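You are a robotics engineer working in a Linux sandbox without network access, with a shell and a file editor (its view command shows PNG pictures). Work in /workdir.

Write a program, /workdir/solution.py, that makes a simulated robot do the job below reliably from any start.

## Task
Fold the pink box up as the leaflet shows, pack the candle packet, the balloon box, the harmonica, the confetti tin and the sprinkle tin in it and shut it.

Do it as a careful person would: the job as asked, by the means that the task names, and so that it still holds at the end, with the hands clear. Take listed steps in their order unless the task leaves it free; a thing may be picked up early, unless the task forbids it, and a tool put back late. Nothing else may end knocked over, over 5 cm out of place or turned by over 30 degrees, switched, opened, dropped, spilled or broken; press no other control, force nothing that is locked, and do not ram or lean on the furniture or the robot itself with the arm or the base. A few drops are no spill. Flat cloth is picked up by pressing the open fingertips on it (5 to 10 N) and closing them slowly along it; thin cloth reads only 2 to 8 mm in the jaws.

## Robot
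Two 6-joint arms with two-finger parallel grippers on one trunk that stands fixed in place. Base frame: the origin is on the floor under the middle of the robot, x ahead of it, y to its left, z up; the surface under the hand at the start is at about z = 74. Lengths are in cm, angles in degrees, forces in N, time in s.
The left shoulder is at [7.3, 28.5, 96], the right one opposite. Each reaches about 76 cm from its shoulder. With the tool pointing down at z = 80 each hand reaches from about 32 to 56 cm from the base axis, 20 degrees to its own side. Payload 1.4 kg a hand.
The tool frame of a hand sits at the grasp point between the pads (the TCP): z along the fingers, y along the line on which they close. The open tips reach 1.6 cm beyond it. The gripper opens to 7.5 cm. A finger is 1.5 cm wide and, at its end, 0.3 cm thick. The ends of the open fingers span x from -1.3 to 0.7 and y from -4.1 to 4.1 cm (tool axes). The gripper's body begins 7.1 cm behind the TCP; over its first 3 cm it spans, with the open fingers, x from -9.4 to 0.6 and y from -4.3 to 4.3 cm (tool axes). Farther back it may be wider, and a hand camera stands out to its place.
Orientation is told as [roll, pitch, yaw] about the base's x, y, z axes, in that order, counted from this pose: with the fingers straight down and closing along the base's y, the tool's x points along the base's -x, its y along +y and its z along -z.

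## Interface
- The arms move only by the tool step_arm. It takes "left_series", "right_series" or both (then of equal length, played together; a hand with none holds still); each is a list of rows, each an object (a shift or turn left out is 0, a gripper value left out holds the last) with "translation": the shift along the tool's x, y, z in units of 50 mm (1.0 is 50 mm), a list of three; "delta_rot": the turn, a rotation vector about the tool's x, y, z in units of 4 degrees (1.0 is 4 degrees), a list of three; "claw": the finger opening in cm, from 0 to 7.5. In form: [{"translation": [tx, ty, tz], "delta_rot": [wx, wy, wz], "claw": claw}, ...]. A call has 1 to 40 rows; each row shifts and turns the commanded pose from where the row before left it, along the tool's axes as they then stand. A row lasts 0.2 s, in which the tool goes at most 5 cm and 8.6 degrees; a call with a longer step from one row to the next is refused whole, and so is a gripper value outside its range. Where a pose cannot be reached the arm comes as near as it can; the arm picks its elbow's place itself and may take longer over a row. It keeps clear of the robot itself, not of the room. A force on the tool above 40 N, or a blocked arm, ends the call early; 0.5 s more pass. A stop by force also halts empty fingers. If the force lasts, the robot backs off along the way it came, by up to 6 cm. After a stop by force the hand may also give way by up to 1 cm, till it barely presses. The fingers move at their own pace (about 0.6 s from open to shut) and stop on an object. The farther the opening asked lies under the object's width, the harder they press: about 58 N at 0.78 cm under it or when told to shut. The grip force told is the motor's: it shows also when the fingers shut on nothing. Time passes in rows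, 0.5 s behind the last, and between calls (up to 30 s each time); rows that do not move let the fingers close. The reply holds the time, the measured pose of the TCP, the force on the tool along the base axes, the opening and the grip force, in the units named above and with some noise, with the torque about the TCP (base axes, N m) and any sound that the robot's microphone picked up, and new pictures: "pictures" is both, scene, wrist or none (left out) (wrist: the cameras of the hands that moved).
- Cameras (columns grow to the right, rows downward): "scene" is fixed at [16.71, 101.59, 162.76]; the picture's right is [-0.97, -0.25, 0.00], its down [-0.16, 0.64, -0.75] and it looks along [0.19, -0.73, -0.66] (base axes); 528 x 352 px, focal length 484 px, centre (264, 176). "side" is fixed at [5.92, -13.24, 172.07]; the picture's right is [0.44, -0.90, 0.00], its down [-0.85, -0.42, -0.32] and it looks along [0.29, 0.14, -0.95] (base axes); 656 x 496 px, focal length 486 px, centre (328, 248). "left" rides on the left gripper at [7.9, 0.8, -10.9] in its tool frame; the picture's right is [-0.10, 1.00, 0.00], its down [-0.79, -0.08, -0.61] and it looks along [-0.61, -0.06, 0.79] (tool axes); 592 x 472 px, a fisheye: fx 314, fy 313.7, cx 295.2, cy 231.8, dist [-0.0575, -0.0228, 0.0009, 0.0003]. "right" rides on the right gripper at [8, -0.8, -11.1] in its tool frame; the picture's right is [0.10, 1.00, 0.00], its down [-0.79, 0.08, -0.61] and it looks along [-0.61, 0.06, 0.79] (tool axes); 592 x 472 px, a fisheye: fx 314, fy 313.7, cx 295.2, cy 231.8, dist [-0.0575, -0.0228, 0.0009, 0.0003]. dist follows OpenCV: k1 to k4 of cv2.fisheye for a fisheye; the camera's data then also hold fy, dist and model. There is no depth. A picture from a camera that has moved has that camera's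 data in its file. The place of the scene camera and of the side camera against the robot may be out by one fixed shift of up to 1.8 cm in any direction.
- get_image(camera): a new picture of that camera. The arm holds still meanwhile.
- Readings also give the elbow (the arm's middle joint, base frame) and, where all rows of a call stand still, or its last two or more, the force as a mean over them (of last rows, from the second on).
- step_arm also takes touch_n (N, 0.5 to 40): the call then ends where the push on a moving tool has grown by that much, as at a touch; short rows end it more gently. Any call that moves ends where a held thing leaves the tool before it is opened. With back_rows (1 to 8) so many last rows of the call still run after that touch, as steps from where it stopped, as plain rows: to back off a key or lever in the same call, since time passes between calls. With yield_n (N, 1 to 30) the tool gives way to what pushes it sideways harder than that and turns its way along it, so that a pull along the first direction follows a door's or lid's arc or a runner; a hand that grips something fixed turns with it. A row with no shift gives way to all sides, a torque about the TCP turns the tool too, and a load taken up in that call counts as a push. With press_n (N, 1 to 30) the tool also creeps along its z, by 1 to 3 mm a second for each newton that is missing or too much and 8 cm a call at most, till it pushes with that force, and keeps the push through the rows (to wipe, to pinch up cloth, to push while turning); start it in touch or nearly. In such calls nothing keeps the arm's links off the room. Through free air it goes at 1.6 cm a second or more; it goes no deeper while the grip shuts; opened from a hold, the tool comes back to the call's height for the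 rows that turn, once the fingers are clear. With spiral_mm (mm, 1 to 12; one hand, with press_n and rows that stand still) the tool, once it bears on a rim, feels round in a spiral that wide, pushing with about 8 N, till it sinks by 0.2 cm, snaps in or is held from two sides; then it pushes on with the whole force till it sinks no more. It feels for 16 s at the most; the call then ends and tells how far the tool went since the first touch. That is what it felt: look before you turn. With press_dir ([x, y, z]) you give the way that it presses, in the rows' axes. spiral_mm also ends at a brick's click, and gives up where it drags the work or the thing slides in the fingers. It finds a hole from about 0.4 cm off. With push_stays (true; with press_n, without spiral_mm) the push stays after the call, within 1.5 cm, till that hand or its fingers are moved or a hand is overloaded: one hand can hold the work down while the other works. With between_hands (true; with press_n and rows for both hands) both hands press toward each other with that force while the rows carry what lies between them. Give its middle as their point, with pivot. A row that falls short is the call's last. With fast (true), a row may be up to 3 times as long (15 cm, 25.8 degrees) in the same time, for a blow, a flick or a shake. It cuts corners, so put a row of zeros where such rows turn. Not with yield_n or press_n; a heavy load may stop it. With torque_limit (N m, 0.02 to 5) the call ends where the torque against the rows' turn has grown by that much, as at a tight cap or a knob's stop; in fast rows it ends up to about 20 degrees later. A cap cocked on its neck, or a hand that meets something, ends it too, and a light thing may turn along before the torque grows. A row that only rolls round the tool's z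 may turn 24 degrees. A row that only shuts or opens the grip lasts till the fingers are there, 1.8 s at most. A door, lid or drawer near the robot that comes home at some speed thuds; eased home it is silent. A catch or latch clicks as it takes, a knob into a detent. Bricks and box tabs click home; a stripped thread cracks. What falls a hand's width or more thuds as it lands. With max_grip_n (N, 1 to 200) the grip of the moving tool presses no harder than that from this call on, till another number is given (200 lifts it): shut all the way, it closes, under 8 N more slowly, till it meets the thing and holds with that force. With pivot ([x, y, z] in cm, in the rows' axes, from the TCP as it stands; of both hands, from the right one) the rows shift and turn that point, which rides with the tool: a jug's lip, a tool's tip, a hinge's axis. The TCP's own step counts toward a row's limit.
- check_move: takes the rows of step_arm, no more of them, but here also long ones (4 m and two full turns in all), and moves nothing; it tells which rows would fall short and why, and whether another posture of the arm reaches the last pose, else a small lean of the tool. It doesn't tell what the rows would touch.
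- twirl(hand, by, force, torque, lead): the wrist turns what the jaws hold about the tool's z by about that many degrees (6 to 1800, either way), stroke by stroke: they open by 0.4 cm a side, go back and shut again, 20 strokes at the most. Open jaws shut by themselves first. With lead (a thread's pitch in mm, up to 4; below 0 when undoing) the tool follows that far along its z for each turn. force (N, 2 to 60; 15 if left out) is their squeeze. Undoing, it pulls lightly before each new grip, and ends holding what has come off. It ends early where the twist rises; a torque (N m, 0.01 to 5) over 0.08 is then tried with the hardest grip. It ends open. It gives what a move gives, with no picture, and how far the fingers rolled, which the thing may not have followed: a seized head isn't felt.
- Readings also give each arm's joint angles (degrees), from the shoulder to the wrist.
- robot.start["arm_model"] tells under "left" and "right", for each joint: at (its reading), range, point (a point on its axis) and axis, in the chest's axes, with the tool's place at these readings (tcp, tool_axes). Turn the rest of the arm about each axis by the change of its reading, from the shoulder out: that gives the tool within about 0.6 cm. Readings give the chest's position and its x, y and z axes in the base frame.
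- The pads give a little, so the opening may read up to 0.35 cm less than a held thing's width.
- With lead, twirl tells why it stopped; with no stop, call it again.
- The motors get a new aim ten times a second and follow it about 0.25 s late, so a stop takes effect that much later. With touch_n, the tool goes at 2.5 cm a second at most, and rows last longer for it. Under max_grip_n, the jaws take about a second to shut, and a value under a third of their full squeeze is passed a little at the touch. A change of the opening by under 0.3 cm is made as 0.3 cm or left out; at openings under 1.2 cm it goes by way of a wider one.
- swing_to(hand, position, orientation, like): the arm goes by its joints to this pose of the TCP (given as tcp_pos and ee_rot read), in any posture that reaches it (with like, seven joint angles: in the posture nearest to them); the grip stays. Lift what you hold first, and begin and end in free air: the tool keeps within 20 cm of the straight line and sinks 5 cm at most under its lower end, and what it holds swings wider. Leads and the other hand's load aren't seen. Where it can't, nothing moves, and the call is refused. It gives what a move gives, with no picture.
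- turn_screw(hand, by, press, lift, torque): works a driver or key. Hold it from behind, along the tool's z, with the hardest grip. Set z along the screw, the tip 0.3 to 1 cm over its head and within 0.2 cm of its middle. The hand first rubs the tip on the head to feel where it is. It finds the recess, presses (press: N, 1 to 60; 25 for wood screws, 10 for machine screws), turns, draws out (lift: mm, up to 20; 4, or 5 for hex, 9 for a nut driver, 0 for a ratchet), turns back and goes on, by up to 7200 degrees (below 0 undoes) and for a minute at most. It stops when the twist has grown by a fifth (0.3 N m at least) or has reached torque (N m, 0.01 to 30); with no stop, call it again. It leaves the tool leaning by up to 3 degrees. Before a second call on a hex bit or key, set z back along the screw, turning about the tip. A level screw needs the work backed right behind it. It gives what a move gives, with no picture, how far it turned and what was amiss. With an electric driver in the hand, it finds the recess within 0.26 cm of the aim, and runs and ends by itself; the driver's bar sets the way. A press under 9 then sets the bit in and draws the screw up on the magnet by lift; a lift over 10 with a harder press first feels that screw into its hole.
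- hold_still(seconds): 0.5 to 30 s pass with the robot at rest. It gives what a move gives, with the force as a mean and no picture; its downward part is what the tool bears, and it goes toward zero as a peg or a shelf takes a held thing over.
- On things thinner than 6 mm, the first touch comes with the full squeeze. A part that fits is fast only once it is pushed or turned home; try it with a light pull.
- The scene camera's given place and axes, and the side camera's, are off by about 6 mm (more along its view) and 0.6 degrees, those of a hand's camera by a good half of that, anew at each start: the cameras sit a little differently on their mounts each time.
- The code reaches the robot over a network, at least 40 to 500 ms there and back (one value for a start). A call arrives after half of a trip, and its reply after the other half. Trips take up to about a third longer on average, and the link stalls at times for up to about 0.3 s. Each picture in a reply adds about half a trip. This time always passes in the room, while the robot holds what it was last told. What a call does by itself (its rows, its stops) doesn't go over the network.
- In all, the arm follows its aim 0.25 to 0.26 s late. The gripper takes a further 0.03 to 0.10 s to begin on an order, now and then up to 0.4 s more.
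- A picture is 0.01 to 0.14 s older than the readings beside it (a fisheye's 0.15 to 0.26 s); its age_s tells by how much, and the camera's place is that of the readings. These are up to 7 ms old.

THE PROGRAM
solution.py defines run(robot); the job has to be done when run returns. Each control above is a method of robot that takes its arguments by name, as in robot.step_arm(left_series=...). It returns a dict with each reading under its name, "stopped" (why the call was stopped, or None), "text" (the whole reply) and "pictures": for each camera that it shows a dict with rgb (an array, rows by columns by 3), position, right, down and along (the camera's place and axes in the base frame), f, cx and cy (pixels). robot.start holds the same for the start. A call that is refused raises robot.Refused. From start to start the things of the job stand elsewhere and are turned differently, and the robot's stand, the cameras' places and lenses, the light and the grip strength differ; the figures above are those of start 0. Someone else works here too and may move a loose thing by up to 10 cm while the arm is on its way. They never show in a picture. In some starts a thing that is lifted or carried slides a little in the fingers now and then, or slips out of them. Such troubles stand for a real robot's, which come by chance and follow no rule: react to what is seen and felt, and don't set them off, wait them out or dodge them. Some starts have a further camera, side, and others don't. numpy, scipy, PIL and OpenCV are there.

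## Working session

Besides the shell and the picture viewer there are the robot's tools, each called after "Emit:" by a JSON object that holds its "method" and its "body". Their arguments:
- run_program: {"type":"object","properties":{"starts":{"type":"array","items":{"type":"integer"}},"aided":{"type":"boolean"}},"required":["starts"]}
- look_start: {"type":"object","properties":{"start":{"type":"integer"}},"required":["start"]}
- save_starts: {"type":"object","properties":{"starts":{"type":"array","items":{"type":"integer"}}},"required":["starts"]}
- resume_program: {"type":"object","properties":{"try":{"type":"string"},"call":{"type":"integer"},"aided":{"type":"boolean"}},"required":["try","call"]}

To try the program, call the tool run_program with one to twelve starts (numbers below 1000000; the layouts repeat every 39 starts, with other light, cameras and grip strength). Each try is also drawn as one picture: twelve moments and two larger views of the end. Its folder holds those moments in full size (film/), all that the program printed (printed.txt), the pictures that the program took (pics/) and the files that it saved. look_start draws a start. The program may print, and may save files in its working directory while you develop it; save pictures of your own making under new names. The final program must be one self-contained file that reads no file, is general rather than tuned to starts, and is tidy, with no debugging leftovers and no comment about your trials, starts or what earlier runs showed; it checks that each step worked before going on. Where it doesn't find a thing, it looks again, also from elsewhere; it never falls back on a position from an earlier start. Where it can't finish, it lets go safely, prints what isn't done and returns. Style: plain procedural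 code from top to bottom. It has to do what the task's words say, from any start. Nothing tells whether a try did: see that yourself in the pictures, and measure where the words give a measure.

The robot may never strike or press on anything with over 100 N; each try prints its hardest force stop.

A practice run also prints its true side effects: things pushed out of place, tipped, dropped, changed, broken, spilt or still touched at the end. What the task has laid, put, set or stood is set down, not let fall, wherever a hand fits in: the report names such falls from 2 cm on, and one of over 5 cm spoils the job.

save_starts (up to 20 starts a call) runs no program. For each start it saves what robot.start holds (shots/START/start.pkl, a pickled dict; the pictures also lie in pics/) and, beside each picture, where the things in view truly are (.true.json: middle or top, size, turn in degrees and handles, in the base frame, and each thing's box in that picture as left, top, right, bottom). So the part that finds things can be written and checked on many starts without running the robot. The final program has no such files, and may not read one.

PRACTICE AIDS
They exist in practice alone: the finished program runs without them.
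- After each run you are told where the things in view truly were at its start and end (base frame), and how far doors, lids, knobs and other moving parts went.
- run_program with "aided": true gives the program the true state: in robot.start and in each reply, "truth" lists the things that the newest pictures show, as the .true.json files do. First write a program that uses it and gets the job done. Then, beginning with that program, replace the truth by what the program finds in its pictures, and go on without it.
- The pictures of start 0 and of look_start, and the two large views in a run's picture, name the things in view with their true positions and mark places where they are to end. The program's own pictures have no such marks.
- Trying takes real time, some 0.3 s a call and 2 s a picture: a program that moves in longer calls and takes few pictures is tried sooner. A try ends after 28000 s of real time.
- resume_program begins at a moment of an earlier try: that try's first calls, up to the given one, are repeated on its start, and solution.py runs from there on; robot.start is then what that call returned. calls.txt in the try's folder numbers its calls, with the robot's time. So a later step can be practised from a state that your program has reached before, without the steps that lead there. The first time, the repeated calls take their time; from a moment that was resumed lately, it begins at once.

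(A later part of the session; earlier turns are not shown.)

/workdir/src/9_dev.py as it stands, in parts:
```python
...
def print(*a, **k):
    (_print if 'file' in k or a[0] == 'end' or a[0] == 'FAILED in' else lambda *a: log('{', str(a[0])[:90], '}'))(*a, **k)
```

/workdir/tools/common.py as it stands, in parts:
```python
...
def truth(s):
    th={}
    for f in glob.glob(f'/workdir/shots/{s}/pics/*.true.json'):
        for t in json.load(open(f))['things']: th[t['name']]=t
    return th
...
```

```bash
cd /workdir; cat src/2_model.py src/3_see.py src/5_items.py
```

```text
# ---------------------------------------------------------------- the box

THICK = .26
WALL = 3.92


def mirrored(half):
    return half + [(-x, y) for x, y in half[::-1]]


# Each panel of the flat blank: the panel it hangs on, a point and the direction of its crease, its outline.
PANELS = {
    'base': (None, (0, 0), (1, 0), mirrored([(9.65, -6.65), (9.65, 6.65)])),
    'front': ('base', (0, -6.65), (-1, 0), mirrored([(9.75, -6.65), (9.75, -10.57)])),
    'top': ('front', (0, -10.57), (-1, 0), mirrored([(9.35, -10.57), (9.35, -11.24)])),
    'inner': ('top', (0, -11.24), (-1, 0),
              mirrored([(9.3, -11.24), (9.1, -14.95), (7.1, -14.95), (6.9, -15.28), (3.8, -15.28), (3.6, -14.95)])),
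    'back': ('base', (0, 6.65), (1, 0), mirrored([(9.55, 6.65), (9.55, 10.57)])),
    'lid': ('back', (0, 10.57), (1, 0), mirrored([(9.1, 10.57), (9.1, 22.89)])),
    'flap': ('lid', (0, 22.89), (1, 0), mirrored([(8.45, 22.89), (7.35, 25.9)]))}
for sx, end in ((-1, 'L'), (1, 'R')):
    for name, parent, point, axis, outline in (
            ('side', 'base', (sx * 9.65, 0), (0, -sx), [(9.65, -6.33), (13.55, -6.33), (13.55, 6.33), (9.65, 6.33)]),
            ('front ear', 'side' + end, (sx * 11.6, -6.33), (-1, 0),
             [(9.95, -6.33), (9.95, -11.25), (12.4, -11.25), (13.35, -9.4), (13.35, -6.33)]),
            ('back ear', 'side' + end, (sx * 11.6, 6.33), (1, 0), [(9.9, 6.33), (13.3, 6.33), (13.3, 8.9), (12.3, 10.85), (9.9, 10.85)]),
            ('wing', 'lid', (sx * 9.22, 17.5), (0, -sx), [(9.1, 11.1), (10.2, 11.7), (11.3, 13.), (12.1, 14.7), (12.1, 21.05), (9.1, 22.2)])):
        PANELS[name + end] = (parent, point, axis, [(sx * x, y) for x, y in outline])


def angle(name):
    """How far a crease is folded; the hood is the wall top and the inner wall taken as one panel."""
    if name == 'hood':
        _, y, z = polar(.67, angle('top')) + polar(3.71, angle('top') + angle('inner'))
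        return atan(z, y)
    return world['angles'].get(name, 0.)


def folded(angles):
    """For each panel the pose that takes it from the flat blank to its place, in the box's frame."""
    poses = {'base': np.eye(4)}
    for name, (parent, point, axis, _) in list(PANELS.items())[1:]:
        pivot = (*point, THICK / 2)
        poses[name] = poses[parent] @ at(turn(np.array([*axis, 0]) * angles.get(name, 0.)), pivot, pivot)
    return poses


def crease(name, along=0.):
    """Frame of a crease: x along it, y out along the unfolded panel, z toward the inside."""
    parent, point, axis, _ = PANELS['top' if name == 'hood' else name]
    axes = np.c_[[*axis, 0.], [-axis[1], axis[0], 0], [0, 0, 1]]
    return world['box'] @ folded(world['angles'])[parent] @ frame(axes, [*point, THICK / 2]) @ frame(p=[along, 0, 0])


def polar(radius, degrees, off=0.):
    """A point of a crease's cross-section; off is its distance from the outer face of a panel at that angle."""
    return np.array([0, radius * cos(degrees) + off * sin(degrees), radius * sin(degrees) - off * cos(degrees)])


def outline_points(outline, spacing):
    """Points round an outline, anticlockwise, and its direction at each."""
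    corners = np.array(outline)
    if cv2.contourArea(corners.astype(np.float32), oriented=True) < 0:
        corners = corners[::-1]
    points, directions = [], []
    for a, b in zip(corners, np.roll(corners, -1, 0)):
        length = np.linalg.norm(b - a)
        count = max(1, int(length / spacing))
        points += [a + (b - a) * (i + .5) / count for i in range(count)]
        directions += [(b - a) / length] * count
    return np.array(points), np.array(directions)


def at_height(points, z):
    return np.c_[points, np.full(len(points), z)]


def card_points(box=None):
    """Points all over the box as it now stands."""
    points = []
    for name, T in folded(world['angles']).items():
        rim = outline_points(PANELS[name][3], 1.2)[0]
        shares = (1, .66, .33) if name == 'lid' else (1,)
        points += [put(T, at_height(rim.mean(0) + s * (rim - rim.mean(0)), THICK)) for s in shares]
    return put(world['box'] if box is None else box, np.concatenate(points))


# ---------------------------------------------------------------- seeing

SEEN_TIPS = np.array([[.62, -3.9, 1.55], [.62, 3.9, 1.55]])
TEAL = np.array([.77, 1., .955])
MAP_CORNER, MAP_SIZE = np.array([10., -48.]), (72, 110)
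RIMS = {name: outline_points(panel[3], .45) for name, panel in PANELS.items()}


def project(picture, camera, points):
    x, y, z = np.moveaxis(put(inv(camera), points), -1, 0)
    if picture.get('model') == 'fisheye':
        radius = np.hypot(x, y) + 1e-9
        t = np.minimum(np.arctan2(radius, z), 1.45)
        scale = t * np.polyval([*picture['dist'][::-1], 1], t * t) / radius
    else:
        scale = 1 / np.maximum(z, 1e-3)
    return np.stack([picture['cx'] + picture['f'] * x * scale,
                     picture['cy'] + picture.get('fy', picture['f']) * y * scale], -1)


def camera_of(picture):
    u, _, v = np.linalg.svd(np.array([picture['right'], picture['down'], picture['along']], float).T)
    return frame(u @ v, picture['position'])


def eye(hand):
    return where(hand) @ arm[hand]['mount']


def coloured(picture, hand):
    """Adds to a picture how pink it is and its hues: red and blue against green, and the brightness against the table's."""
    smooth = cv2.GaussianBlur(picture['rgb'].astype(np.float32), (0, 0), .8) + 4
    teal = (smooth[..., 1] > 1.13 * smooth[..., 0]) & (smooth[..., 1] > 45)
    if teal.mean() > .08:
        arm[hand]['white'] = np.median(smooth[teal], 0) / TEAL
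    red, green, blue = np.moveaxis(smooth / arm[hand].get('white', 110), -1, 0)
    return {**picture, 'pink': smooth[..., 0] - smooth[..., 1],
            'hues': np.dstack([np.log(red / green), np.log(blue / green), (red + green + blue) / 3]).astype(np.float32)}


def take(hand):
    return coloured(robot.get_image(camera=hand)['pictures'][hand], hand)


def from_above(picture, camera, image, z, step):
    """An image of a picture laid onto the level z; its rows run along x and its columns along y."""
    x, y = np.meshgrid(*(np.arange(a, a + size, step) for a, size in zip(MAP_CORNER, MAP_SIZE)), indexing='ij')
    pixels = project(picture, camera, np.dstack([x, y, np.full(x.shape, z)])).astype(np.float32)
    return cv2.remap(image, pixels, None, cv2.INTER_LINEAR)


def silhouette(picture, camera, poses):
    mask = np.zeros(picture['rgb'].shape[:2], np.uint8)
    for name, (rim, _) in RIMS.items():
        for z in (0, THICK / 2, THICK):
            pixels = project(picture, camera, put(poses[name], at_height(rim, z)))
            cv2.fillPoly(mask, [np.round(pixels * 16).astype(np.int32)], 1, shift=4)
    return mask


def find_edges(picture, camera, angles, width):
    """Points of the model's silhouette, each with the pink edge found across it and the normal there."""
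    poses = folded(angles)
    mask, found = silhouette(picture, camera, poses), []
    for name, (rim, along) in RIMS.items():
        points, outward = at_height(rim, THICK), at_height(along[:, ::-1] * [1, -1], 0)
        viewer = put(inv(poses[name]), camera[:3, 3])
        points[(((viewer - points) * outward).sum(1) > 0) == (viewer[2] > 0), 2] = 0.
        pixels = project(picture, camera, put(poses[name], points))
        tangent = project(picture, camera, put(poses[name], points + .1 * at_height(along, 0))) - pixels
        normal = tangent[:, ::-1] * [1, -1] / (np.linalg.norm(tangent, axis=1)[:, None] + 1e-9)
        ahead, behind = (np.maximum(*[map_coordinates(mask, (pixels + side * d * normal).T[::-1], order=0, cval=1) for d in (3, 6)])
                         for side in (1, -1))
        normal[ahead > behind] *= -1
        steps = np.arange(-width - 4, width + 4.01, .5)
        across = pixels[:, None] + steps[None, :, None] * normal[:, None]
        value = map_coordinates(picture['pink'], [across[..., 1], across[..., 0]], order=1)
        drop = (value[:, :-4] - value[:, 4:])[:, 5:-5]
        i, k = np.arange(len(rim)), np.clip(drop.argmax(1), 1, drop.shape[1] - 2)
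        bend = np.minimum(drop[i, k - 1] - 2 * drop[i, k] + drop[i, k + 1], -1e-3)
        offset = steps[k + 7] + .5 * np.clip(.5 * (drop[i, k - 1] - drop[i, k + 1]) / bend, -1, 1)
        good = (ahead != behind) & (value[i, k + 1] > 15) & (value[i, k + 13] < -10)
        if good.any():
            found.append((name, points[good], (pixels + offset[:, None] * normal)[good], normal[good]))
    return found


def misfit(picture, camera, angles, found):
    poses = folded(angles)
    return np.concatenate([np.zeros(0)] + [((project(picture, camera, put(poses[name], points)) - pixels) * normal).sum(1)
                                           for name, points, pixels, normal in found])


def fit_camera(picture, camera, widths=(25, 20, 12, 6, 4, 3)):
    """The camera's pose in the box's frame that lays the model's silhouette on the picture."""
    def moved(x):
        return frame(turn(x[3:]) @ camera[:3, :3], camera[:3, 3] + x[:3])

    x, angles = np.zeros(6), world['angles']
    for width in widths:
        found = find_edges(picture, moved(x), angles, width)
        x = least_squares(lambda x: np.r_[misfit(picture, moved(x), angles, found), x / [1, 1, 1, 2, 2, 2]],
                          x, loss='soft_l1', f_scale=width / 6).x
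    return moved(x), found, misfit(picture, moved(x), angles, found)


def tip_pixels(picture, hand):
    """Where the tips of the open fingers show in their own camera."""
    bright, tips = cv2.GaussianBlur(picture['rgb'].astype(np.float32).max(2), (0, 0), .7), []
    for x, y in np.round(project(picture, arm[hand]['given mount'], SEEN_TIPS)).astype(int):
        patch = cv2.resize(bright[y - 24:y + 40, x - 32:x + 32], None, fx=4, fy=4, interpolation=cv2.INTER_CUBIC)
        dark = patch < (np.percentile(patch[200:], 15) + np.median(patch[:120])) / 2
        count, labels, stats, _ = cv2.connectedComponentsWithStats(dark.astype(np.uint8))
        if count < 2:
            return None
        v, u = np.nonzero(labels == 1 + stats[1:, 4].argmax())
        top = v < v.min() + 12
        tips.append([x - 32.5 + (u[top].mean() + .5) / 4, y - 24.5 + (v[top].mean() + .5) / 4])
    return np.array(tips)


def calibrate():
    """Fits the joints' offsets, the cameras' mounts and the places of the box to all survey pictures."""
    def unpack(x):
        arms = {hand: (part[:6], arm[hand]['given mount'] @ frame(turn(part[9:]), part[6:9]))
                for hand, part in zip(HANDS, x[:24].reshape(2, 12))}
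        return arms, [T @ frame(rz(yaw), [dx, dy, 0]) for T, (dx, dy, yaw) in zip(world['places'], x[24:].reshape(-1, 3))]

    def errors(x):
        arms, places = unpack(x)
        parts = [x[:24] / np.tile([2, 2, 2, 2, 2, 3, .3, .3, .3, .4, .4, .4], 2), x[24:] / 10]
        for hand, place, q, points, pixels, normal in world['shots']:
            camera = inv(places[place]) @ pose_of(hand, q + arms[hand][0]) @ arms[hand][1]
            parts.append(((project(arm[hand]['lens'], camera, points) - pixels) * normal).sum(1) / 6)
        for hand in HANDS:
            if arm[hand]['tips']:
                parts.append((project(arm[hand]['lens'], arms[hand][1], SEEN_TIPS) - np.median(arm[hand]['tips'], 0)).ravel() / .7)
        return np.concatenate(parts)

    arms, world['places'] = unpack(least_squares(errors, np.zeros(24 + 3 * len(world['places']))).x)
    world['box'] = world['places'][-1]
    for hand in HANDS:
        a = arm[hand]
        q = joints_of(hand, a['aim']) - a['offset']
        a['offset'], a['mount'] = arms[hand]
        a['aim'] = pose_of(hand, q + a['offset'])


VIEWS = [(2, 3, 14, 0, 0, 0), (0, 0, 9, 10, 25, 55), (3, 8, 10, 30, -25, -55),
         (0, -5, 8, 0, -25, 50), (2, 2, 9, 35, 20, -20), (-3, 3, 9, 5, 10, -65)]


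def survey(hand, views=VIEWS):
    """Pictures the box from several postures and calibrates the arm on it."""
    for x, y, z, lean, tilt, spin in views:
        place = put(world['box'], [x, y, z])
        out = (place - shoulder(hand)) * [1, 1, 0]
        place -= out * (1 - np.clip(np.linalg.norm(out), 28, 50) / np.linalg.norm(out))
        poses = [frame(tool(bearing(hand, place), more, tilt, spin), place) for more in range(lean, 60, 5)]
        pose = next((T for T in poses if ease(hand, T) > 6), None)
        if pose is None:
            continue
        route(hand, pose, 7.5)
        send(rest=2)
        picture = take(hand)
        tips = tip_pixels(picture, hand)
        if tips is not None:
            arm[hand]['tips'].append(tips)
        _, found, error = fit_camera(picture, inv(world['box']) @ eye(hand))
        if len(error) > 70 and np.sqrt(np.mean(error ** 2)) < 1.1:
            poses = folded(world['angles'])
            points = np.concatenate([put(poses[name], points) for name, points, _, _ in found])
            pixels, normal = (np.concatenate([edge[k] for edge in found]) for k in (2, 3))
            world['shots'].append((hand, len(world['places']) - 1, true_joints(hand) - arm[hand]['offset'],
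                                   points[::2], pixels[::2], normal[::2]))
            calibrate()
    aside(hand)


def begin():
    world.update(now=robot.start, heard='')
    for hand in HANDS:
        picture = robot.start['pictures'][hand]
        mount = inv(pose_of(hand, read_joints(hand))) @ camera_of(picture)
        arm[hand].update({'offset': np.zeros(6), 'way': np.zeros(6), 'claw': opening(hand), 'mount': mount, 'given mount': mount, 'tips': [],
                          'lens': {key: value for key, value in picture.items() if key != 'rgb'}})
    for hand in HANDS:
        sync(hand)


# ---------------------------------------------------------------- the things to pack

# Length, width and height of each thing, and its place on the box's floor.
THINGS = {'candle packet': ((7., 4., 1.7), (3.6, -1.75)), 'balloon box': ((5., 4.5, 1.8), (-5.6, 1.9)),
          'harmonica': ((7., 2.5, 1.7), (-4.7, -2.55)), 'confetti tin': ((4.4, 4.4, 1.7), (4.7, 3.)),
          'sprinkle tin': ((4., 4., 1.8), (-.3, 3.5))}
AROUND = np.array([(cos(a), sin(a)) for a in np.arange(0, 360, 11.25)])
LOW, HIGH = 2.6, 5.1        # carrying heights over the other things and over the walls


def footprint(name):
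    half = np.array(THINGS[name][0][:2]) / 2
    return half * AROUND / (1 if 'tin' in name else np.abs(AROUND).max(1, keepdims=True))


def distance_to(name, T, points):
    """How far points of the table lie outside a thing's footprint."""
    local = np.abs((points - T[:2, 3]) @ T[:2, :2])
    half = np.array(THINGS[name][0][:2]) / 2
    return np.linalg.norm(local, axis=-1) - half[0] if 'tin' in name else (local - half).max(-1)


def fit_thing(name, blob, viewer):
    """Lays a thing's silhouette round a blob of points at the height of its top; returns its pose and the misfit."""
    level, reach = TABLE + 1.75, (blob @ AROUND.T).max(0)
    floor = TABLE + THICK * on_floor(blob.mean(0))
    heights = [THINGS[name][0][2]] + [0.] * (name != 'harmonica')
    body = np.concatenate([at_height(footprint(name), z) for z in heights])

    def errors(x):
        rays = put(frame(rz(x[2]), [x[0], x[1], floor]), body) - viewer
        shadow = viewer[:2] + rays[:, :2] * (level - viewer[2]) / rays[:, 2:]
        return np.r_[(shadow @ AROUND.T).max(0) + x[3] - reach, 2 * x[3]]

    side = cv2.minAreaRect(blob.astype(np.float32))[2]
    best = min((least_squares(errors, [*blob.mean(0), yaw, 0], loss='soft_l1', f_scale=.1, x_scale=[1, 1, 20, 1])
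                for yaw in (side, side + 90)), key=lambda fit: fit.cost)
    return frame(rz(best.x[2]), [*best.x[:2], floor]), np.sqrt(np.mean(best.fun ** 2)) + abs(best.x[3]) / 3


def find_things(picture, camera):
    """The things that show whole in a picture, each told by its colour and its size."""
    step, found = .125, {}
    red, blue, light = np.moveaxis(from_above(picture, camera, picture['hues'], TABLE + 1.75, step), -1, 0)
    hue, strong = atan(blue, red), np.hypot(red, blue) > .24
    white = (np.abs(red - .04) < .16) & (np.abs(blue + .04) < .15) & (light > .7)
    masks = {'candle packet': (blue - red > .44) & (blue > .015), 'balloon box': strong & (hue > -68) & (hue < -25),
             'harmonica': white, 'confetti tin': strong & (hue < -118) & (blue < -.17),
             'sprinkle tin': strong & (hue > -108) & (hue < -72)}
    for name, mask in masks.items():
        mask = cv2.medianBlur((mask & (light > .12)).astype(np.uint8), 3)
        joined = mask if name == 'harmonica' else cv2.dilate(mask, np.ones((5, 5), np.uint8))
        _, labels, stats, _ = cv2.connectedComponentsWithStats(joined)
        area, fits = np.prod(THINGS[name][0][:2]) / step ** 2, []
        for k in np.nonzero((stats[:, 4] > .5 * area) & (stats[:, 4] < 3 * area))[0]:
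            blob = np.argwhere((labels == k) & ((mask > 0) | white)) * step + MAP_CORNER
            if mask[labels == k].sum() > .25 * area:
                fits.append(fit_thing(name, blob, camera[:3, 3]))
        if fits and min(misfit for _, misfit in fits) < .4:
            found[name] = min(fits, key=lambda fit: fit[1])
    return found


def on_floor(place):
    x, y, _ = put(inv(world['box']), [*place[:2], TABLE])
    return abs(x) < 9 and abs(y) < 6.3
```

```bash
cd /workdir; cat src/4_fold.py
```

```text
# ---------------------------------------------------------------- folding with one hand

WIDTH = {'sideL': 3.9, 'sideR': 3.9, 'wingL': 2.88, 'wingR': 2.88, 'flap': 3., 'hood': 4.38}


def tip(flip, y=0.):
    return np.array([-.2, y * flip, 1.6])


def jaws(K, rise, place, flip, y=0., lean=0.):
    """Pose with the jaws across the crease K and a fingertip at a place of its cross-section.

    The hand stands at the angle rise over the unfolded panel and leans along the crease by lean;
    y picks the fingertip: half the opening, negative for the inner one.
    """
    return K @ at(rx(rise - 90) @ ry(lean) @ rz(90 - 90 * flip) @ DOWN, place, tip(flip, y))


def corner(lean):
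    """How much deeper than its middle the lower corner of a leaning fingertip lies."""
    return .85 * sin(abs(lean))


def come(hand, pose, claw, *panels, height=6.):
    """Hovers over pose(), which follows the box, looks, and comes down to it."""
    for _ in range(3):
        first = pose()
        hover(hand, first, claw, height)
        look(hand, *panels)
        if gap(first, pose())[0] < 2:
            break
    go(hand, shift(pose(), [0, 0, 1]))
    go(hand, pose(), step=.6)


def pin(K, flip, rise, claw, depth, z=.07, force=0., pull=0., step=.9, rows=1, grip=True):
    """Queues a pose of the left hand in which its inner fingertip presses the card at a depth behind the crease."""
    go('left', jaws(K, rise, [0, -depth, z], flip, -claw / 2), push=K[:3, :3] @ [0, -pull, -force], point=tip(flip, -claw / 2),
       claw=claw if grip else None, step=step, rows=rows)


def pin_force(name):
    """How hard to pin the card; near the shoulder the joints' friction adds much to the force that is read."""
    return np.interp(np.linalg.norm((crease(name)[:3, 3] - shoulder('left'))[:2]), (20, 34), (21, 26 if WIDTH[name] > 3.5 else 24))


def prise(name, flip, grip):
    """Gets a flat panel's edge off the table: the jaws squeeze it toward the crease and roll."""
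    K, claw, force = crease(name), WIDTH[name] + 2.1, pin_force(name)
    pin(K, flip, 86.5, claw, 1.3, z=1)
    settle('left')
    pin(K, flip, 86.5, claw, 1.3, step=.5)
    pin(K, flip, 86.5, claw, 1.3, force=force, step=.5, rows=6)
    send()
    pin(K, flip, 86.5, claw - .9, 1., force=force, step=2, grip=False)
    go('left', push=None, claw=0)
    send(rest=4, max_grip_n=grip)
    rise = 122 if name == 'hood' else 114
    while rise > 100 and ease('left', jaws(K, rise, [0, -1, 0], flip, -claw / 2)) < 0:
        rise -= 2
    pin(K, flip, rise, opening('left'), 1., force=force, step=.4, rows=8, grip=False)
    arm['left']['claw'] = opening('left')
    pin(K, flip, rise, claw, 1., z=1.5, step=1)
    pin(K, flip, 90, 7.5, 2.4, z=2.5, step=2)
    send()
    go('left', rows=1)
    send(max_grip_n=200, rest=0)


def stroke(name, flip, peak):
    """Bends a raised panel further: the inner fingertip pins the card while the outer pad carries the edge round.

    The pad keeps the same spot on the edge all the way, since it would jam in sliding. Returns the angle aimed at.
    """
    K, width, start = crease(name), WIDTH[name], angle(name)
    steep = start > 55 and peak > 115
    over = .9 if steep else width * sin(start)
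    lead = .25 if 18 < start and not steep else 0
    depth = 5.2 if steep else min(6.8 - width * cos(start), 3.5 if width < 3.5 else 3.)
    force = pin_force(name)

    def touch(a):
        c = over - lead * min(1, (a - start) / 50)
        _, y, z = polar(width, a) + [0, depth - .3, -.27]
        rise = 90 + atan(z, y) - np.degrees(np.arcsin(min(c / np.hypot(y, z), 1)))
        if a < rise:
            return rise, np.sqrt(max(y * y + z * z - c * c, 0)) - .15
        _, y, z = polar(width - c, a) + [0, depth - .3, 0]
        return 90 + atan(z, y), np.hypot(y, z) - .15

    top = start
    while top < (peak if start > 18 or name == 'hood' else start + min(42, 28 + start)):
        rise, claw = touch(top + 1)
        if rise > 125 or ease('left', jaws(K, rise, [0, -depth, 0], flip, -claw / 2)) < 0:
            break
        top += 1
    wide = min(7.5, width * cos(start) + depth + .7 + steep)
    pin(K, flip, 88, wide, depth, z=1.5, step=2)
    pin(K, flip, 88, wide, depth, step=.5)
    pin(K, flip, 88, wide, depth, force=force, step=.5, rows=6)
    send()
    if steep:
        pin(K, flip, touch(start)[0], wide, depth, force=force)
    else:
        pin(K, flip, 88, depth - .45 + width * cos(start), depth, force=force, pull=3, step=.5, rows=2)
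    for a in np.linspace(start, top, max(3, int((top - start) / 15)) + 1)[1:]:
        load = np.interp(a, (75, 120), (force, 17)) if peak > 115 else force
        pin(K, flip, *touch(a), depth, force=load, pull=np.interp(a, (100, 160), (4, 0)))
    if top > 150:
        claw = touch(180)[1]
        for rise, z in ((90, .2), (87, .1), (86.5, .05)):
            go('left', jaws(K, rise, [0, -depth, z], flip, -claw / 2), push=[0, 0, -20], point=tip(flip), claw=claw, step=.9, rows=2)
    for a in np.arange(top, 95, -22)[1:]:
        pin(K, flip, *touch(a), depth, force=load)
    pin(K, flip, touch(min(top, 110))[0], 7.5, depth, force=load, rows=4)
    pin(K, flip, 90, 7.5, depth, z=1.5, step=1)
    pin(K, flip, 90, 7.5, depth, z=2.5, step=2)
    send()
    return top


def bending_ease(name, flip):
    upright, *tilted = (ease('left', jaws(crease(name), rise, [0, y, z], flip)) for rise, y, z in ((88, 1.4, 2.5), (106, -1, 0), (120, -1, 0)))
    return min(upright, tilted[0]) + max(tilted[1], 0) / 5


def best_flip(name):
    return max((1, -1), key=lambda flip: bending_ease(name, flip))


def bend(name, peak, goal, place=None):
    """Bends a panel of the flat blank up, stroke by stroke, till it rests at the angle goal; the box is kept near place."""
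    if place:
        bring(*place)
    flip, grips = best_flip(name), cycle((18, 22, 15) if name in ('flap', 'hood') else (15, 19, 12))

    def ready():
        return jaws(crease(name), 90, [0, -2.4, 2.5], flip, -3.75)

    def done():
        if gap(arm['left']['aim'], ready())[0] > 3.5:
            come('left', ready, 7.5, name, height=4)
            send()
        look('left', name)
        return angle(name) >= goal

    def action():
        if place and np.linalg.norm(world['box'][:2, 3] - place) > 4:
            bring(*place)
        elif angle(name) < 4:
            prise(name, flip, next(grips))
        else:
            stroke(name, flip, peak)

    insist(f'folding the {name}', done, action, tries=14)
    lift_off('left', 5)


def carry(name, box):
    """Slides the box to another place, holding it by a raised side."""
    rise = min(90, angle(name) + 33)
    claw = min(5.6, 3.9 * sin(max(rise - angle(name), 0)) + 2.6)
    deep = .7 + claw * cos(rise) / sin(rise) / 1.5

    def grip(flip, off=0., out=deep, K=None):
        return jaws(crease(name) if K is None else K, rise, polar(out, rise, off), flip)

    there = box @ inv(world['box']) @ crease(name)
    flip, _ = choose('left', lambda flip, _: [grip(flip), grip(flip, K=there)], (0,))
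    come('left', lambda: grip(flip, claw / 2 - .9, 4.5), claw, name, height=3)
    go('left', grip(flip, claw / 2 - .9), step=1.2)
    go('left', grip(flip, .3), claw=1.6, step=.4)
    go('left', grip(flip), claw=0)
    wait('left', 2)
    send()
    if not .03 < opening('left') < 1:
        raise Trouble('the side is not between the fingers')
    world['box'] = box
    go('left', grip(flip), push=[0, 0, -1], step=1.5)
    go('left', grip(flip, claw / 2 - .9, deep + .2), claw=claw, step=1, rows=3)
    go('left', above('left', grip(flip, claw / 2 - .9, 5), 2.5))
    send()
    look('left', name)


def bring(x, y, yaw=0):
    """Puts the box at a place unless it is there already."""
    box, name = frame(rz(yaw), [x, y, TABLE]), 'sideL' if angle('sideL') > 25 else 'sideR'
    insist('moving the box', lambda: gap(box, world['box'])[0] < 2 and gap(box, world['box'])[1] < 6, lambda: carry(name, box))


def sweep_ear(end):
    """Swings a front ear in: one fingertip pins the floor near its corner and the other goes round it."""
    sx, name = (-1 if end == 'L' else 1), 'front ear' + end

    def pose(heading, claw, flip, z=0.):
        out = np.array([sx * cos(heading), -sin(heading), 0])
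        K = world['box'] @ frame(np.c_[np.cross(out, [0, 0, 1]), out, [0, 0, 1]], [sx * 7.45, -4.33, .2 + z])
        return jaws(K, 94, [0, 0, 0], flip, -claw / 2)

    flip, _ = choose('left', lambda flip, _: [pose(heading, 4, flip) for heading in (38, 100)], (0,))
    come('left', lambda: pose(38, 7.5, flip), 7.5, name, 'side' + end)
    go('left', push=[0, 0, -25], point=tip(flip, -3.75), step=.5, rows=3)
    send()
    for heading, claw in ((48, 6.), (65, 5.), (85, 3.5), (100, 2.), (100, .8)):
        go('left', pose(heading, claw, flip), push=[0, 0, -25], point=tip(flip, -claw / 2), claw=claw, step=.5)
    send()
    go('left', pose(100, 6, flip), push=[0, 0, -25], point=tip(flip, -3), claw=6, step=.9, rows=3)
    go('left', pose(100, 6, flip, 1), step=1)
    go('left', pose(100, 6, flip, 7))
    send()
    look('left', name, 'side' + end)


# ---------------------------------------------------------------- the front wall, with both hands

HOOD = ('front', 'top', 'inner')
CORNERS = ('sideL', 'sideR', 'front earL', 'front earR')
FRONT_FLIP, FRONT_LEAN = -1, 30


def swing(hand, K, pose, point, goal, force, skew, stride=18):
    """Pushes a panel round its crease; pose(a) puts the finger on it at angle a, and the push grows while the panel lags."""
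    def spoke(T):
        return put(inv(K) @ T, point)[1:]

    grid = np.arange(goal - 160, goal + 40, 5.)
    table = np.degrees(np.unwrap([np.arctan2(*spoke(pose(a))[::-1]) for a in grid]))

    def reached():
        return float(np.interp((atan(*spoke(where(hand))[::-1]) - table[20] + 180) % 360 - 180 + table[20], table, grid))

    now, push = reached(), force / 2
    for k in range(18):
        aim = min(goal, now + (stride if k else stride / 2))
        direction = polar(-push * np.tan(np.radians(skew(now))), np.interp((now + aim) / 2, grid, table), -push)
        go(hand, pose(aim), push=K[:3, :3] @ direction, point=point, step=.6, rows=4)
        send()
        now = reached()
        if now > goal - 4:
            break
        lag = 1.5 * np.radians(aim - now) * np.hypot(*spoke(where(hand)))
        push = float(np.clip(push + (0 if k else force / 2) + np.clip(lag, -.7, 1.3), 0, 14))
    return now


def anchor():
    """The left hand pins the back of the floor."""
    def pose(flip, lean):
        return jaws(world['box'] @ frame(rz(180), [0, 4.5, THICK]), 118, [0, 0, .15], flip, 0, lean)

    way = choose('left', lambda flip, lean: [pose(flip, lean)], (20, 30))
    come('left', lambda: pose(*way), 0, *HOOD)
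    go('left', push=[0, 0, -22], step=.5, rows=3)
    send()


def front_jaws(rise, y, z, claw, side=1):
    """Pose of the right hand with its outer (side 1) or inner fingertip at a place before the front crease."""
    return jaws(crease('front'), rise, np.r_[0, y, z] + polar(corner(FRONT_LEAN), rise), FRONT_FLIP, side * claw / 2, FRONT_LEAN)


def front_step(rise, y, z, pull=0., lift=0., claw=7.5, side=1, **options):
    go('right', front_jaws(rise, y, z, claw, side), push=crease('front')[:3, :3] @ [0, -pull, lift],
       point=tip(FRONT_FLIP, side * claw / 2), claw=claw, step=.6, **options)


def raise_front():
    """The right hand's outer finger lifts the front wall, then holds it upright while the inner one pins the floor."""
    come('right', lambda: front_jaws(58, 7.4, 1., 7.5), 7.5, *HOOD)
    if angle('front') < 35:
        front_step(58, 5.6, .25)
        settle('right')
        front_step(58, 4.3, .15)
        front_step(58, 4.3, .15, pull=5)
        send()
        swing('right', crease('front'), lambda a: front_jaws(58 + a / 4, *polar(4.2, a)[1:], 7.5), tip(FRONT_FLIP, 3.75),
              82, 4.5, lambda a: 45 + a / 6)
        for a in (55, 28):
            front_step(58 + a / 4, *polar(4.3, a + 2)[1:])
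    extra = np.zeros(6)
    for rise, y, z, pull, lift, claw in ((66, 4.2, .7, 0, 0, 7.5), (70, 2.3, .7, 0, 0, 7.5), (82, 1.9, 1.1, 3, 1.5, 7.5),
                                         (90, 1., 1.3, 5, 1, 6.4), (91, .05, 1., 6, 0, 5.4), (91, .05, .3, 6, 0, 5.4)):
        front_step(rise, y, z, pull, lift, claw, more=extra)
        send()
        extra = extra + .6 * lack('right')
    front_step(91, -5.35, .13, 6, -17, 5.4, -1, more=extra, rows=4)
    front_step(91, -5.35, .13, 0, -17, 5.4, -1, rows=2)
    send()


def stand_near_side():
    """Stands the near side upright, so that its ear snaps under the wall top."""
    def pose(y, z=2.):
        return jaws(crease('sideL', 3.5), 90, [0, y, z], 1, 0, 45)

    come('left', lambda: pose(1.8), 4.6, *HOOD, *CORNERS)
    settle('left')
    go('left', pose(-1.9), claw=3.6, step=.4, push=crease('sideL')[:3, :3] @ [0, -2, 0])
    wait('left', 2)
    go('left', pose(.6, 2.5), claw=4, step=.6)
    go('left', pose(1., 7))
    send()


def stand_far_side():
    """Stands the far side upright likewise, with one fingertip on the floor."""
    def pose(claw, z=.13):
        return jaws(crease('sideR', -2.5), 92, [0, -4.2, z + corner(30)], -1, -claw / 2, -30)

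    def press(claw, pull=0., **options):
        go('left', pose(claw), push=crease('sideR')[:3, :3] @ [0, -pull, -22], point=tip(-1, -claw / 2), claw=claw, **options)

    come('left', lambda: pose(7.5, 1), 7.5, *HOOD, *CORNERS)
    settle('left')
    go('left', pose(7.5), step=.5)
    press(7.5, step=.5, rows=4)
    press(4.3, 3, step=.4)
    send()
    press(7.5, 3, step=.8, rows=3)
    lift_off('left')
    send()


def roll_hood():
    """The left fingertip rolls the inner wall over the ears, till the right hand's inner finger can take it."""
    K = crease('front') @ frame(p=[-6, -.15, 4.1])

    def pose(a, rise=None, by=(0, 0, 0)):
        place = polar(np.interp(a, (130, 170), (3.3, 2.9)), a) + by
        return jaws(K, rise or np.interp(a, (130, 180, 265), (152, 145, 139)), place, -1, 0, -3)

    go('left', pose(110, 152, [0, -5, 4]), claw=0, joint=True)
    go('left', pose(118, 152, [0, 0, 1.3]), step=1.5)
    settle('left')
    go('left', pose(125, 152), step=.5)
    send()
    return swing('left', K, pose, tip(-1), 222, 5, lambda a: max(10, 165 - a), stride=16)


def squeeze_front():
    """The right hand takes the inner wall over from the left one, closes it on the front wall and wipes it down."""
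    go('left', push=None, more=-.45 * arm['left']['sag'], rows=3)
    send()
    for claw in (5.4, 3.2):
        front_step(90, .1, .7, claw=claw, rows=4)
        send()
    lift_off('left', 7)
    send()
    for claw in (2.4, 1.7, 1.2, .9):
        front_step(90, .1, .7, claw=claw, rows=2)
    send()
    go('right', claw=0)
    wait('right', 3)
    send(max_grip_n=45)
    go('right', push=[0, 0, -26], rows=5)
    for grip in (45, 24, 14, 9, 6):
        go('right', push=None, claw=0, rows=2)
        send(max_grip_n=grip)
    go('right', rows=3)
    go('right', claw=7.5, step=1, rows=6)
    wait('right', 2)
    send(max_grip_n=200)
    lift_off('right', 7)
    send()


def press_home():
    """Presses the top of the front wall till the tabs click into their slots."""
    def pose(flip, z=0.):
        return jaws(crease('front') @ frame(rz(90), [0, -.45, WALL + .1]), 90, [0, 0, z], flip)

    flip, _ = choose('left', lambda flip, _: [pose(flip)], (0,))
    come('left', lambda: pose(flip, .6), 0, *HOOD)
    if angle('front') < 80:
        raise Trouble('the tabs have not caught')
    settle('left')
    go('left', pose(flip), step=.3)
    for force in (10, 20, 30):
        go('left', push=[0, 0, -force], rows=4)
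    send()
    lift_off('left')
    send()


def lock_front():
    anchor()
    raise_front()
    lift_off('left')
    stand_near_side()
    stand_far_side()
    look('left', *HOOD, *CORNERS)
    roll_hood()
    squeeze_front()
    aside('right')
    press_home()
    look('left', *HOOD, *CORNERS)


# ---------------------------------------------------------------- the back wall and the lid

def side_grip(flip, out=0.):
    return jaws(crease('sideR', 1.7 + out), 90, [0, 0, 3.1 + out], flip, 0, 45 if flip < 0 else 37)


def hold_side(flip):
    """The right hand takes the far side near the front and holds the box down; with flip 1 it is clear of the lid's way."""
    come('right', lambda: side_grip(flip, 1.5), 3., height=4)
    settle('right')
    go('right', side_grip(flip), step=.6)
    go('right', claw=0)
    wait('right', 3)
    send()
    if not .03 < opening('right') < 1:
        raise Trouble('the side is not between the fingers')
    go('right', push=[0, 0, -10], rows=3)
    send()


def free_side(flip):
    go('right', rows=3)
    go('right', claw=2.5)
    wait('right', 2)
    go('right', side_grip(flip, 2), step=1)
    go('right', side_grip(flip, 6))
    send()


def tuck_ear(end):
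    """Folds a back ear flat against its side, so that it springs back no further than square."""
    sx, name = (-1 if end == 'L' else 1), 'back ear' + end
    start = angle(name) - 38

    def pose(a, flip, lean, z=2.3):
        return jaws(world['box'] @ frame(rz(90), [sx * (9.65 - 2.9 * sin(a)), 6.33 + 2.9 * cos(a), z]), 90, [0, 0, 0], flip, 0, lean)

    way = choose('left', lambda *way: [pose(start, *way, 9), pose(start, *way), pose(90, *way), pose(155, *way)], (0, 15, -15) if end == 'L' else (0, 15, 25, 35))
    come('left', lambda: pose(start, *way), 0, name)
    settle('left')
    axes = world['box'][:3, :3]
    for a in np.linspace(start, 150, 9)[1:]:
        go('left', pose(a, *way), step=1., push=axes @ [-sx * cos(a), -sin(a), 0])
    go('left', pose(157, *way), push=axes @ [sx * 2.5, 0, 0], rows=2)
    send()
    go('left', pose(140, *way), rows=2)
    go('left', pose(140, *way, 8))
    send()
    look('left', name)


def lid_pose(total):
    """The lid's pose when it has turned by so much in all: the back wall stands up first."""
    back = min(total, 88)
    return world['box'] @ folded({'back': back, 'lid': total - back})['lid']


def lid_turn():
    return angle('back') + angle('lid')


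def lift_lid():
    """Raises back wall and lid by a wing, far enough for a finger to get under them."""
    def pose(total, flip, z=1.1):
        return jaws(lid_pose(total) @ frame(rz(90), [-9.22, 17.5, 0]), 90, [0, 0, z], flip, 0, 35)

    flip, _ = choose('left', lambda flip, _: [pose(total, flip) for total in (0, 30, 56)], (0,))
    come('left', lambda: pose(lid_turn(), flip), 3, 'back', 'lid')
    settle('left')
    go('left', claw=0)
    wait('left', 4)
    send(max_grip_n=20)
    for total in np.linspace(lid_turn(), 56, 11)[1:]:
        go('left', pose(total, flip), step=1.5, push=lid_pose(total)[:3, 2] * 1.5)
    for total in (49, 42, 35):
        go('left', pose(total, flip), step=1.5)
    go('left', claw=3)
    wait('left', 2)
    go('left', pose(35, flip, 7))
    send(max_grip_n=200)
    look('left', 'back', 'lid')


def lid_finger(total, flip, lean, off=0.):
    """Pose of the left hand with its fingertips on the outside of the lid, near the flap."""
    rise = np.interp(total, (30, 170), (55, 70))
    place = put(inv(world['box']) @ lid_pose(total), [0, 23, 0]) - polar(2.3, max(total, rise + 23), -.3 - off)
    return jaws(world['box'], rise, place, flip, 0, lean)


def push_lid(goal, last):
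    """Puts a finger behind the lid and pushes it round to goal. Returns the flip and lean, which serve up to last."""
    way = choose('left', lambda *way: [lid_finger(total, *way) for total in (lid_turn(), goal, last)], (0, 15, -15, 30, -30))
    come('left', lambda: lid_finger(lid_turn(), *way, 2.5), 0, 'back', 'lid')
    go('left', lid_finger(lid_turn(), *way, 1), step=1.5)
    for total in np.linspace(lid_turn(), goal, int((goal - lid_turn()) / 10) + 2)[1:]:
        go('left', lid_finger(total, *way), push=lid_pose(total)[:3, 2] * 2, step=1.2)
    send()
    return way


def stand_lid():
    """Creases the back wall and the lid, and lets them spring back to where they rest."""
    way = push_lid(115, 115)
    for total in (110, 90, 70, 55):
        go('left', lid_finger(total, *way), step=1.5)
    go('left', lid_finger(55, *way, 3))
    lift_off('left')
    send()
    look('left', 'back', 'lid')


def straddle(total, flip, lean, outer=(6.95, 2.3)):
    """Pose and opening of the left hand with one fingertip on the lid and the other behind the back wall."""
    inner = put(inv(world['box']) @ lid_pose(total), [0, 15.3, -corner(lean)])
    _, y, z = inner - [0, *outer]
    claw = np.hypot(y, z)
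    return jaws(world['box'], atan(-y, z), inner, flip, -claw / 2, lean), claw


def flap_finger(rise, y, flip, lean):
    """Pose of the right hand's closed fingers over the front wall."""
    return jaws(world['box'] @ frame(rz(180)), rise, [0, -y, 4.8 + corner(lean)], flip, 0, lean)


def shut_lid():
    """The left hand shuts the lid and backs the box while the right one tucks the flap in behind the front wall."""
    hold_side(1)
    way = push_lid(142, 160)
    free_side(1)
    behind = world['box'][:3, 1]
    for total in (150, 157):
        go('left', lid_finger(total, *way), push=[0, 0, -1.5], step=.7)
    send()

    def lower(total, down, back=0., outer=(6.95, 2.3), **options):
        pose, claw = straddle(total, *way, outer)
        go('left', pose, push=[0, 0, -down] - back * behind, claw=claw, step=.6, rows=3, **options)

    extra = np.zeros(6)
    for outer in ((3.5, 5.9), (8.3, 5.3), (8, 2.5)):
        lower(157, 2, outer=outer)
        send()
    for _ in range(3):
        lower(156, 2, more=extra)
        send()
        extra = extra + .6 * lack('left')
    tuck = choose('right', lambda *way: [flap_finger(82, -10, *way), flap_finger(67, -5.6, *way)], (0, 15, -15))
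    come('right', lambda: flap_finger(82, -10.5, *tuck), 0, 'back', 'lid', 'flap', height=3)
    settle('right')
    for total, down, rise, y, force in ((156, 2, 82, -8, 1), (156, 2, 82, -6.7, 4), (156, 2, 82, -5.6, 6), (161, 3, 78, -5.6, 6), (167, 5, 72, -5.6, 6), (173, 6, 67, -5.6, 6)):
        lower(total, down, force - 1, more=extra)
        go('right', flap_finger(rise, y, *tuck), push=force * behind, step=.6, rows=3)
        send()
    lower(174, 4)
    go('right', flap_finger(67, -7, *tuck), step=.6, rows=3)
    go('right', flap_finger(67, -10, *tuck))
    send()
    for total, down in ((180, 8), (180, 15), (180, 2), (175, 0), (168, 0), (158, 0)):
        lower(total, down)
        send()
    look('right', 'back', 'lid', 'flap')
```

```bash
cd /workdir; cat tools/things_test.py; cat tools/common.py; cat tools/sol.py; cat tools/dry2.py; cat tools/tr.sh; cat dev/fine.py
```

```text
import sys,time;sys.path.insert(0,'tools')
from common import *; from sol import M
M.world.update(box=M.frame(p=[0,0,74]),far=70)
tot={n:[0,0] for n in M.THINGS}
for s in range(39):
    st=start(s);t0=time.time()
    for h in ('right','left'):
        p=M.coloured(st['pictures'][h],h);cam=M.camera_of(p)
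        tr={t['name']:t for t in json.load(open(f'shots/{s}/pics/000_{h}.true.json'))['things']}; T=truth(s)
        f=M.find_things(p,cam);out=[]
        for n in M.THINGS:
            if n in f:
                d=f[n][0][:2,3]-T[n]['centre'][:2]; dy=(M.yaw_of(f[n][0])-T[n]['yaw']+(n!='harmonica')*90+90)%180-90
                out.append(f"{n[:3]} {d[0]:.1f},{d[1]:.1f} e{100*f[n][1]:.0f}"+('' if 'tin' in n else f'/{dy:.0f}')+('  FALSE' if np.hypot(*d)>6 else ''));tot[n][0]+=1
            elif n in tr and 'box' in tr[n]: out.append(f"{n[:3]} MISS{tr[n]['box'][:2]}");tot[n][1]+=1
        if h=='right' or any('FALSE' in o for o in out): print(s,h[0],' | '.join(out))
print(tot,time.time()-t0)
import json,pickle,glob,numpy as np,cv2
from PIL import Image
def truth(s):
    th={}
    for f in glob.glob(f'/workdir/shots/{s}/pics/*.true.json'):
        for t in json.load(open(f))['things']: th[t['name']]=t
    return th
def start(s): return pickle.load(open(f'/workdir/shots/{s}/start.pkl','rb'))
def project(pic,P):
    P=np.asarray(P,float); d=P-np.array(pic['position'])
    x=d@np.array(pic['right']);y=d@np.array(pic['down']);z=d@np.array(pic['along'])
    if pic.get('model')=='fisheye':
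        r=np.hypot(x,y)+1e-9; t=np.arctan2(r,z); k=pic['dist']
        td=t*(1+k[0]*t**2+k[1]*t**4+k[2]*t**6+k[3]*t**8)
        return np.stack([pic['cx']+pic['f']*td*x/r,pic['cy']+pic['fy']*td*y/r],-1)
    return np.stack([pic['cx']+pic['f']*x/z,pic['cy']+pic['f']*y/z],-1)
def ortho(pic,c,yaw,xr,yr,ppc,z):
    y=np.radians(yaw);R=np.array([[np.cos(y),-np.sin(y)],[np.sin(y),np.cos(y)]])
    u,v=np.meshgrid(np.arange(xr[0],xr[1],1/ppc),np.arange(yr[1],yr[0],-1/ppc))
    p=np.stack([u,v],-1)@R.T+np.array(c[:2])
    P=np.concatenate([p,np.full(u.shape+(1,),z)],-1)
    q=project(pic,P).astype(np.float32)
    return cv2.remap(pic['rgb'],q[...,0],q[...,1],cv2.INTER_CUBIC)
"""import the current sources as a module (no dev part)"""
import glob,types,numpy as np
M=types.ModuleType('sol');exec(compile(''.join(open(f).read() for f in sorted(glob.glob('/workdir/src/[1-8]_*.py'))),'sol','exec'),M.__dict__)
np.set_printoptions(precision=1,suppress=True,linewidth=200,legacy='1.25')
"""Kinematics-only dry run of the dev build: dry2.py START..."""
import sys,os,types;sys.path.insert(0,'/workdir/tools');os.chdir('/workdir/tmp')
import numpy as np,common
def one(s):
    M=types.ModuleType('sol');exec(compile(open('/workdir/solution.py').read(),'solution.py','exec'),M.__dict__);M.DRY=True
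    st=common.start(s);st['truth']=list(common.truth(s).values());A,W=M.arm,M.world
    class Fake:
        Refused=KeyError;start=st
        def reply(f):
            r={'stopped':None}
            for h in M.HANDS:
                q=M.joints_of(h,A[h]['aim'])-A[h]['offset'];T=M.pose_of(h,q)
                r.update({h+'_tcp_pos':T[:3,3],h+'_ee_rot':M.Rotation.from_matrix(T[:3,:3]@M.DOWN).as_euler('xyz',degrees=True),h+'_joint angles':np.insert(q,2,0),h+'_grip_width':max(A[h]['claw'],.2),h+'_contact_force':[0,0,0],h+'_grasp_force':10})
            return r
        def step_arm(f,**k):
            for h in M.HANDS:
                for r in k.get(h+'_series',[]): assert np.linalg.norm(r['translation'])<1 and np.linalg.norm(r['delta_rot'])<2.14,r
            return f.reply()
        def swing_to(f,**k): return f.reply()
        def hold_still(f,**k): return f.reply()
        def get_image(f,camera): return {'pictures':{camera:st['pictures'][camera]}}
    go0=M.go
    def go(h,*a,**k):
        q0=M.joints_of(h,A[h]['aim']);go0(h,*a,**k);q1=M.joints_of(h,A[h]['aim']);bad={}
        for t in(.25,.5,.75,1):
            q=q0+(q1-q0)*t;b=M.balls(h,q)
            for n,v in(('arms',M.clearance(h,q)-1),('table',(b[:-2,2]-M.RADII[:-2]).min()-74),('body',(b[7:,0]-M.RADII[7:]).min()-17),('margin',M.margin(q)-3)):
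                if v<bad.get(n,0): bad[n]=round(float(v),1)
        if M.margin(q1+A[h]['sag'])<0: bad['cmd']=1
        if bad: M.log('!!',h[0],sys._getframe(1).f_code.co_name,bad)
    M.go=go;G=W['angles']
    M.look=lambda h,*n:M.send()
    M.fit_camera=lambda p,c:(c,[],np.zeros(0))
    def after(n,fn):
        f=getattr(M,n)
        def w(*a,**k): r=f(*a,**k);fn(r,*a);return r
        setattr(M,n,w)
    key=lambda n:'top' if n=='hood' else n
    after('prise',lambda r,n,*a:G.update({key(n):7}))
    after('stroke',lambda r,n,*a:(G.update({key(n):.55*(r-10)+(12 if r>111 else 0)+(8 if r>150 else 0)-(15 if r>150 and G[key(n)]<55 else 0)+8*(n=='hood')}),M.log(len(A['left']['rows']))))
    after('sweep_ear',lambda r,e:G.update({'front ear'+e:70}));after('tuck_ear',lambda r,e:G.update({'back ear'+e:92}))
    after('raise_front',lambda r:G.update(front=88));after('stand_far_side',lambda r:G.update(sideL=76,sideR=76))
    after('squeeze_front',lambda r:G.update(front=90,top=90,inner=90,sideL=90,sideR=90));after('lift_lid',lambda r:G.update(back=28));after('stand_lid',lambda r:G.update(back=45,lid=10))
    if os.path.exists('/workdir/tools/dry_more.py'): exec(open('/workdir/tools/dry_more.py').read(),dict(locals(),**globals()))
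    M.run(Fake());print(s,open('trace.txt').read())
for s in sys.argv[1:]: one(int(s))
#!/bin/bash
# tr.sh RUN [pattern]: traces of all starts of a run
for d in /workdir/runs/$1_*; do echo "== ${d##*/}"; grep -E "${2:-.}" $d/trace.txt | sed -E 's/( recover)+/ recover/g; s/ c( c)+/ c+/g' | cut -c1-${3:-1500}; done
def placed():
    bring(min(world['lane'], 40), MIDDLE_SPOT)
    world['places'].append(world['box'])
    survey('left', VIEWS[1:4])
    survey('right')
def held():
    anchor(); raise_front(); lift_off('left')
def stood():
    stand_near_side(); stand_far_side(); look('left', *HOOD, *CORNERS)
def rolled(): roll_hood()
def squeezed(): squeeze_front(); aside('right')
def close_front(): press_home(); look('left', *HOOD, *CORNERS)
STEPS = [prepare, raise_sides, fold_front_ears, crease_hood, placed, held, stood, rolled, squeezed, close_front, crease_lid, raise_back, place_box, shut]
def flap(): bend('flap', 112, 60, (world['lane'], MIDDLE_SPOT))
def wingL(): bend('wingL', 160, 87, (world['lane'], MIDDLE_SPOT))
def crease_lid(): bend('wingR', 160, 87, (world['lane'], MIDDLE_SPOT))
def ears():
    bring(min(world['lane'], 40), MIDDLE_SPOT)
    aside('left')
    hold_side(-1)
    for end in 'RL':
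        insist('folding a back ear', lambda: angle('back ear' + end) > 85, lambda: tuck_ear(end))
def raise_back():
    lift_lid()
    stand_lid()
    free_side(-1)
STEPS = STEPS[:-3] + [flap, wingL, crease_lid, ears, raise_back, place_box, shut]
```

```bash
cd /workdir; cat > tmp/it.py <<'E'
import sys;sys.path.insert(0,'tools')
from common import *
N=['candle packet','balloon box','harmonica','confetti tin','sprinkle tin']
for s in range(39):
    T=truth(s);b=T['pink box'];o=[]
    for n in N:
        x,y=T[n]['centre'][:2];o.append(f"{x:.0f},{y:.0f}"+('' if 'tin' in n else f"/{(T[n]['yaw']+(n!='harmonica')*90+90)%180-90:.0f}"))
    ex=[f"{k[:4]}{v['centre'][0]:.0f},{v['centre'][1]:.0f}" for k,v in T.items() if k not in N and 'pink' not in k and 'centre' in v]
    print(s,f"B{b['centre'][0]:.0f},{b['centre'][1]:.0f}/{b['yaw']:.0f}",' '.join(o),'|',' '.join(ex))
E
python tmp/it.py
```

```text
0 B39,12/-16 28,-12/27 37,-28/43 35,-16/75 51,-20 29,-26 | 
1 B54,20/21 36,10/71 47,-11/-86 49,-23/78 34,-20 45,-0 | 
2 B54,20/22 62,-1/-15 71,-16/-34 53,-18/6 42,-15 50,-7 | 
3 B46,26/29 58,2/-2 45,-6/-11 33,-5/-41 26,22 25,3 | 
4 B44,20/-10 57,-2/-20 51,-14/-82 46,-2/-42 31,2 34,-8 | 
5 B33,11/23 34,-20/-54 52,-17/-27 41,-10/30 51,-5 37,-31 | 
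6 B47,13/3 50,-9/51 61,-14/84 51,-32/43 66,3 52,-23 | 
7 B39,16/-24 35,-29/-57 39,-13/18 48,-7/14 55,-14 46,-15 | 
8 B50,14/1 50,-11/-73 41,-10/-45 59,-7/22 61,-15 68,4 | 
9 B43,14/13 36,-11/79 54,-14/-32 43,-22/16 27,-4 43,-7 | 
10 B42,28/-35 33,-8/-64 58,8/-4 49,1/-82 55,-9 29,3 | 
11 B52,17/11 57,-16/-34 72,-3/-17 47,-5/-42 60,-7 37,-6 | 
12 B41,16/10 49,-4/-57 30,-21/32 38,-6/26 29,-7 43,-16 | 
13 B36,23/31 38,-6/7 51,-6/78 23,4/23 55,3 54,-14 | 
14 B49,18/-3 50,-26/33 35,-26/34 26,-12/-43 52,-10 37,-10 | 
15 B42,34/8 29,-8/-36 50,-2/23 36,7/-7 28,3 38,-0 | 
16 B39,19/14 41,-24/33 59,-4/33 46,-7/-17 30,-10 50,-22 | 
17 B46,15/26 41,-16/65 46,-28/-85 30,-4/38 54,-12 39,-8 | 
18 B39,25/3 44,-13/-86 37,-25/64 57,14/54 56,3 43,-3 | 
19 B50,17/-7 33,-4/-64 29,-22/50 36,-17/75 24,-7 56,-15 | 
20 B37,20/32 32,-18/34 26,-6/53 35,-2/-72 24,3 50,-3 | 
21 B50,31/-2 39,-4/-68 43,8/-14 52,-14/72 56,-5 47,-3 | 
22 B40,13/6 33,-19/25 46,-16/37 25,-3/66 46,-6 36,-8 | 
23 B33,10/-7 21,-25/11 47,-20/13 39,-24/75 36,-14 29,-16 | 
24 B43,28/-34 33,-10/-62 55,-4/-48 30,2/86 48,5 54,4 | 
25 B43,28/-11 60,-13/-74 45,6/-58 43,-3/80 54,8 31,2 | 
26 B51,25/16 64,5/2 52,-1/-50 41,-11/43 58,-18 40,5 | 
27 B52,8/-31 40,-18/8 54,-19/-40 35,-6/4 35,-25 42,-31 | 
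28 B36,16/-14 40,-17/48 47,-7/80 24,-20/-29 23,-3 30,-5 | 
29 B39,8/23 37,-24/-28 45,-15/81 25,-14/-43 34,-14 58,-4 | 
30 B36,22/19 39,-21/86 30,-3/57 21,-4/83 42,1 18,11 | 
31 B53,26/-36 56,-18/-50 59,-1/1 46,-4/-9 43,-20 67,3 | 
32 B44,10/15 54,-30/-67 54,-12/-9 36,-12/-15 40,-21 52,-21 | 
33 B46,4/-6 48,-19/86 60,-29/-77 62,-12/-6 63,-5 72,-8 | 
34 B48,20/14 53,-19/-64 65,-16/15 33,-10/87 47,-4 68,-2 | 
35 B41,5/14 32,-19/-40 43,-22/-86 38,-32/-1 59,-16 51,-19 | 
36 B39,13/-30 32,-22/13 28,-10/18 51,-27/47 54,-10 44,-12 | 
37 B50,18/-9 38,-11/-4 52,-17/9 44,-30/-80 49,-6 67,-7 | 
38 B47,13/0 41,-16/-11 56,-26/-12 52,-10/71 64,-19 43,-8 | 
```

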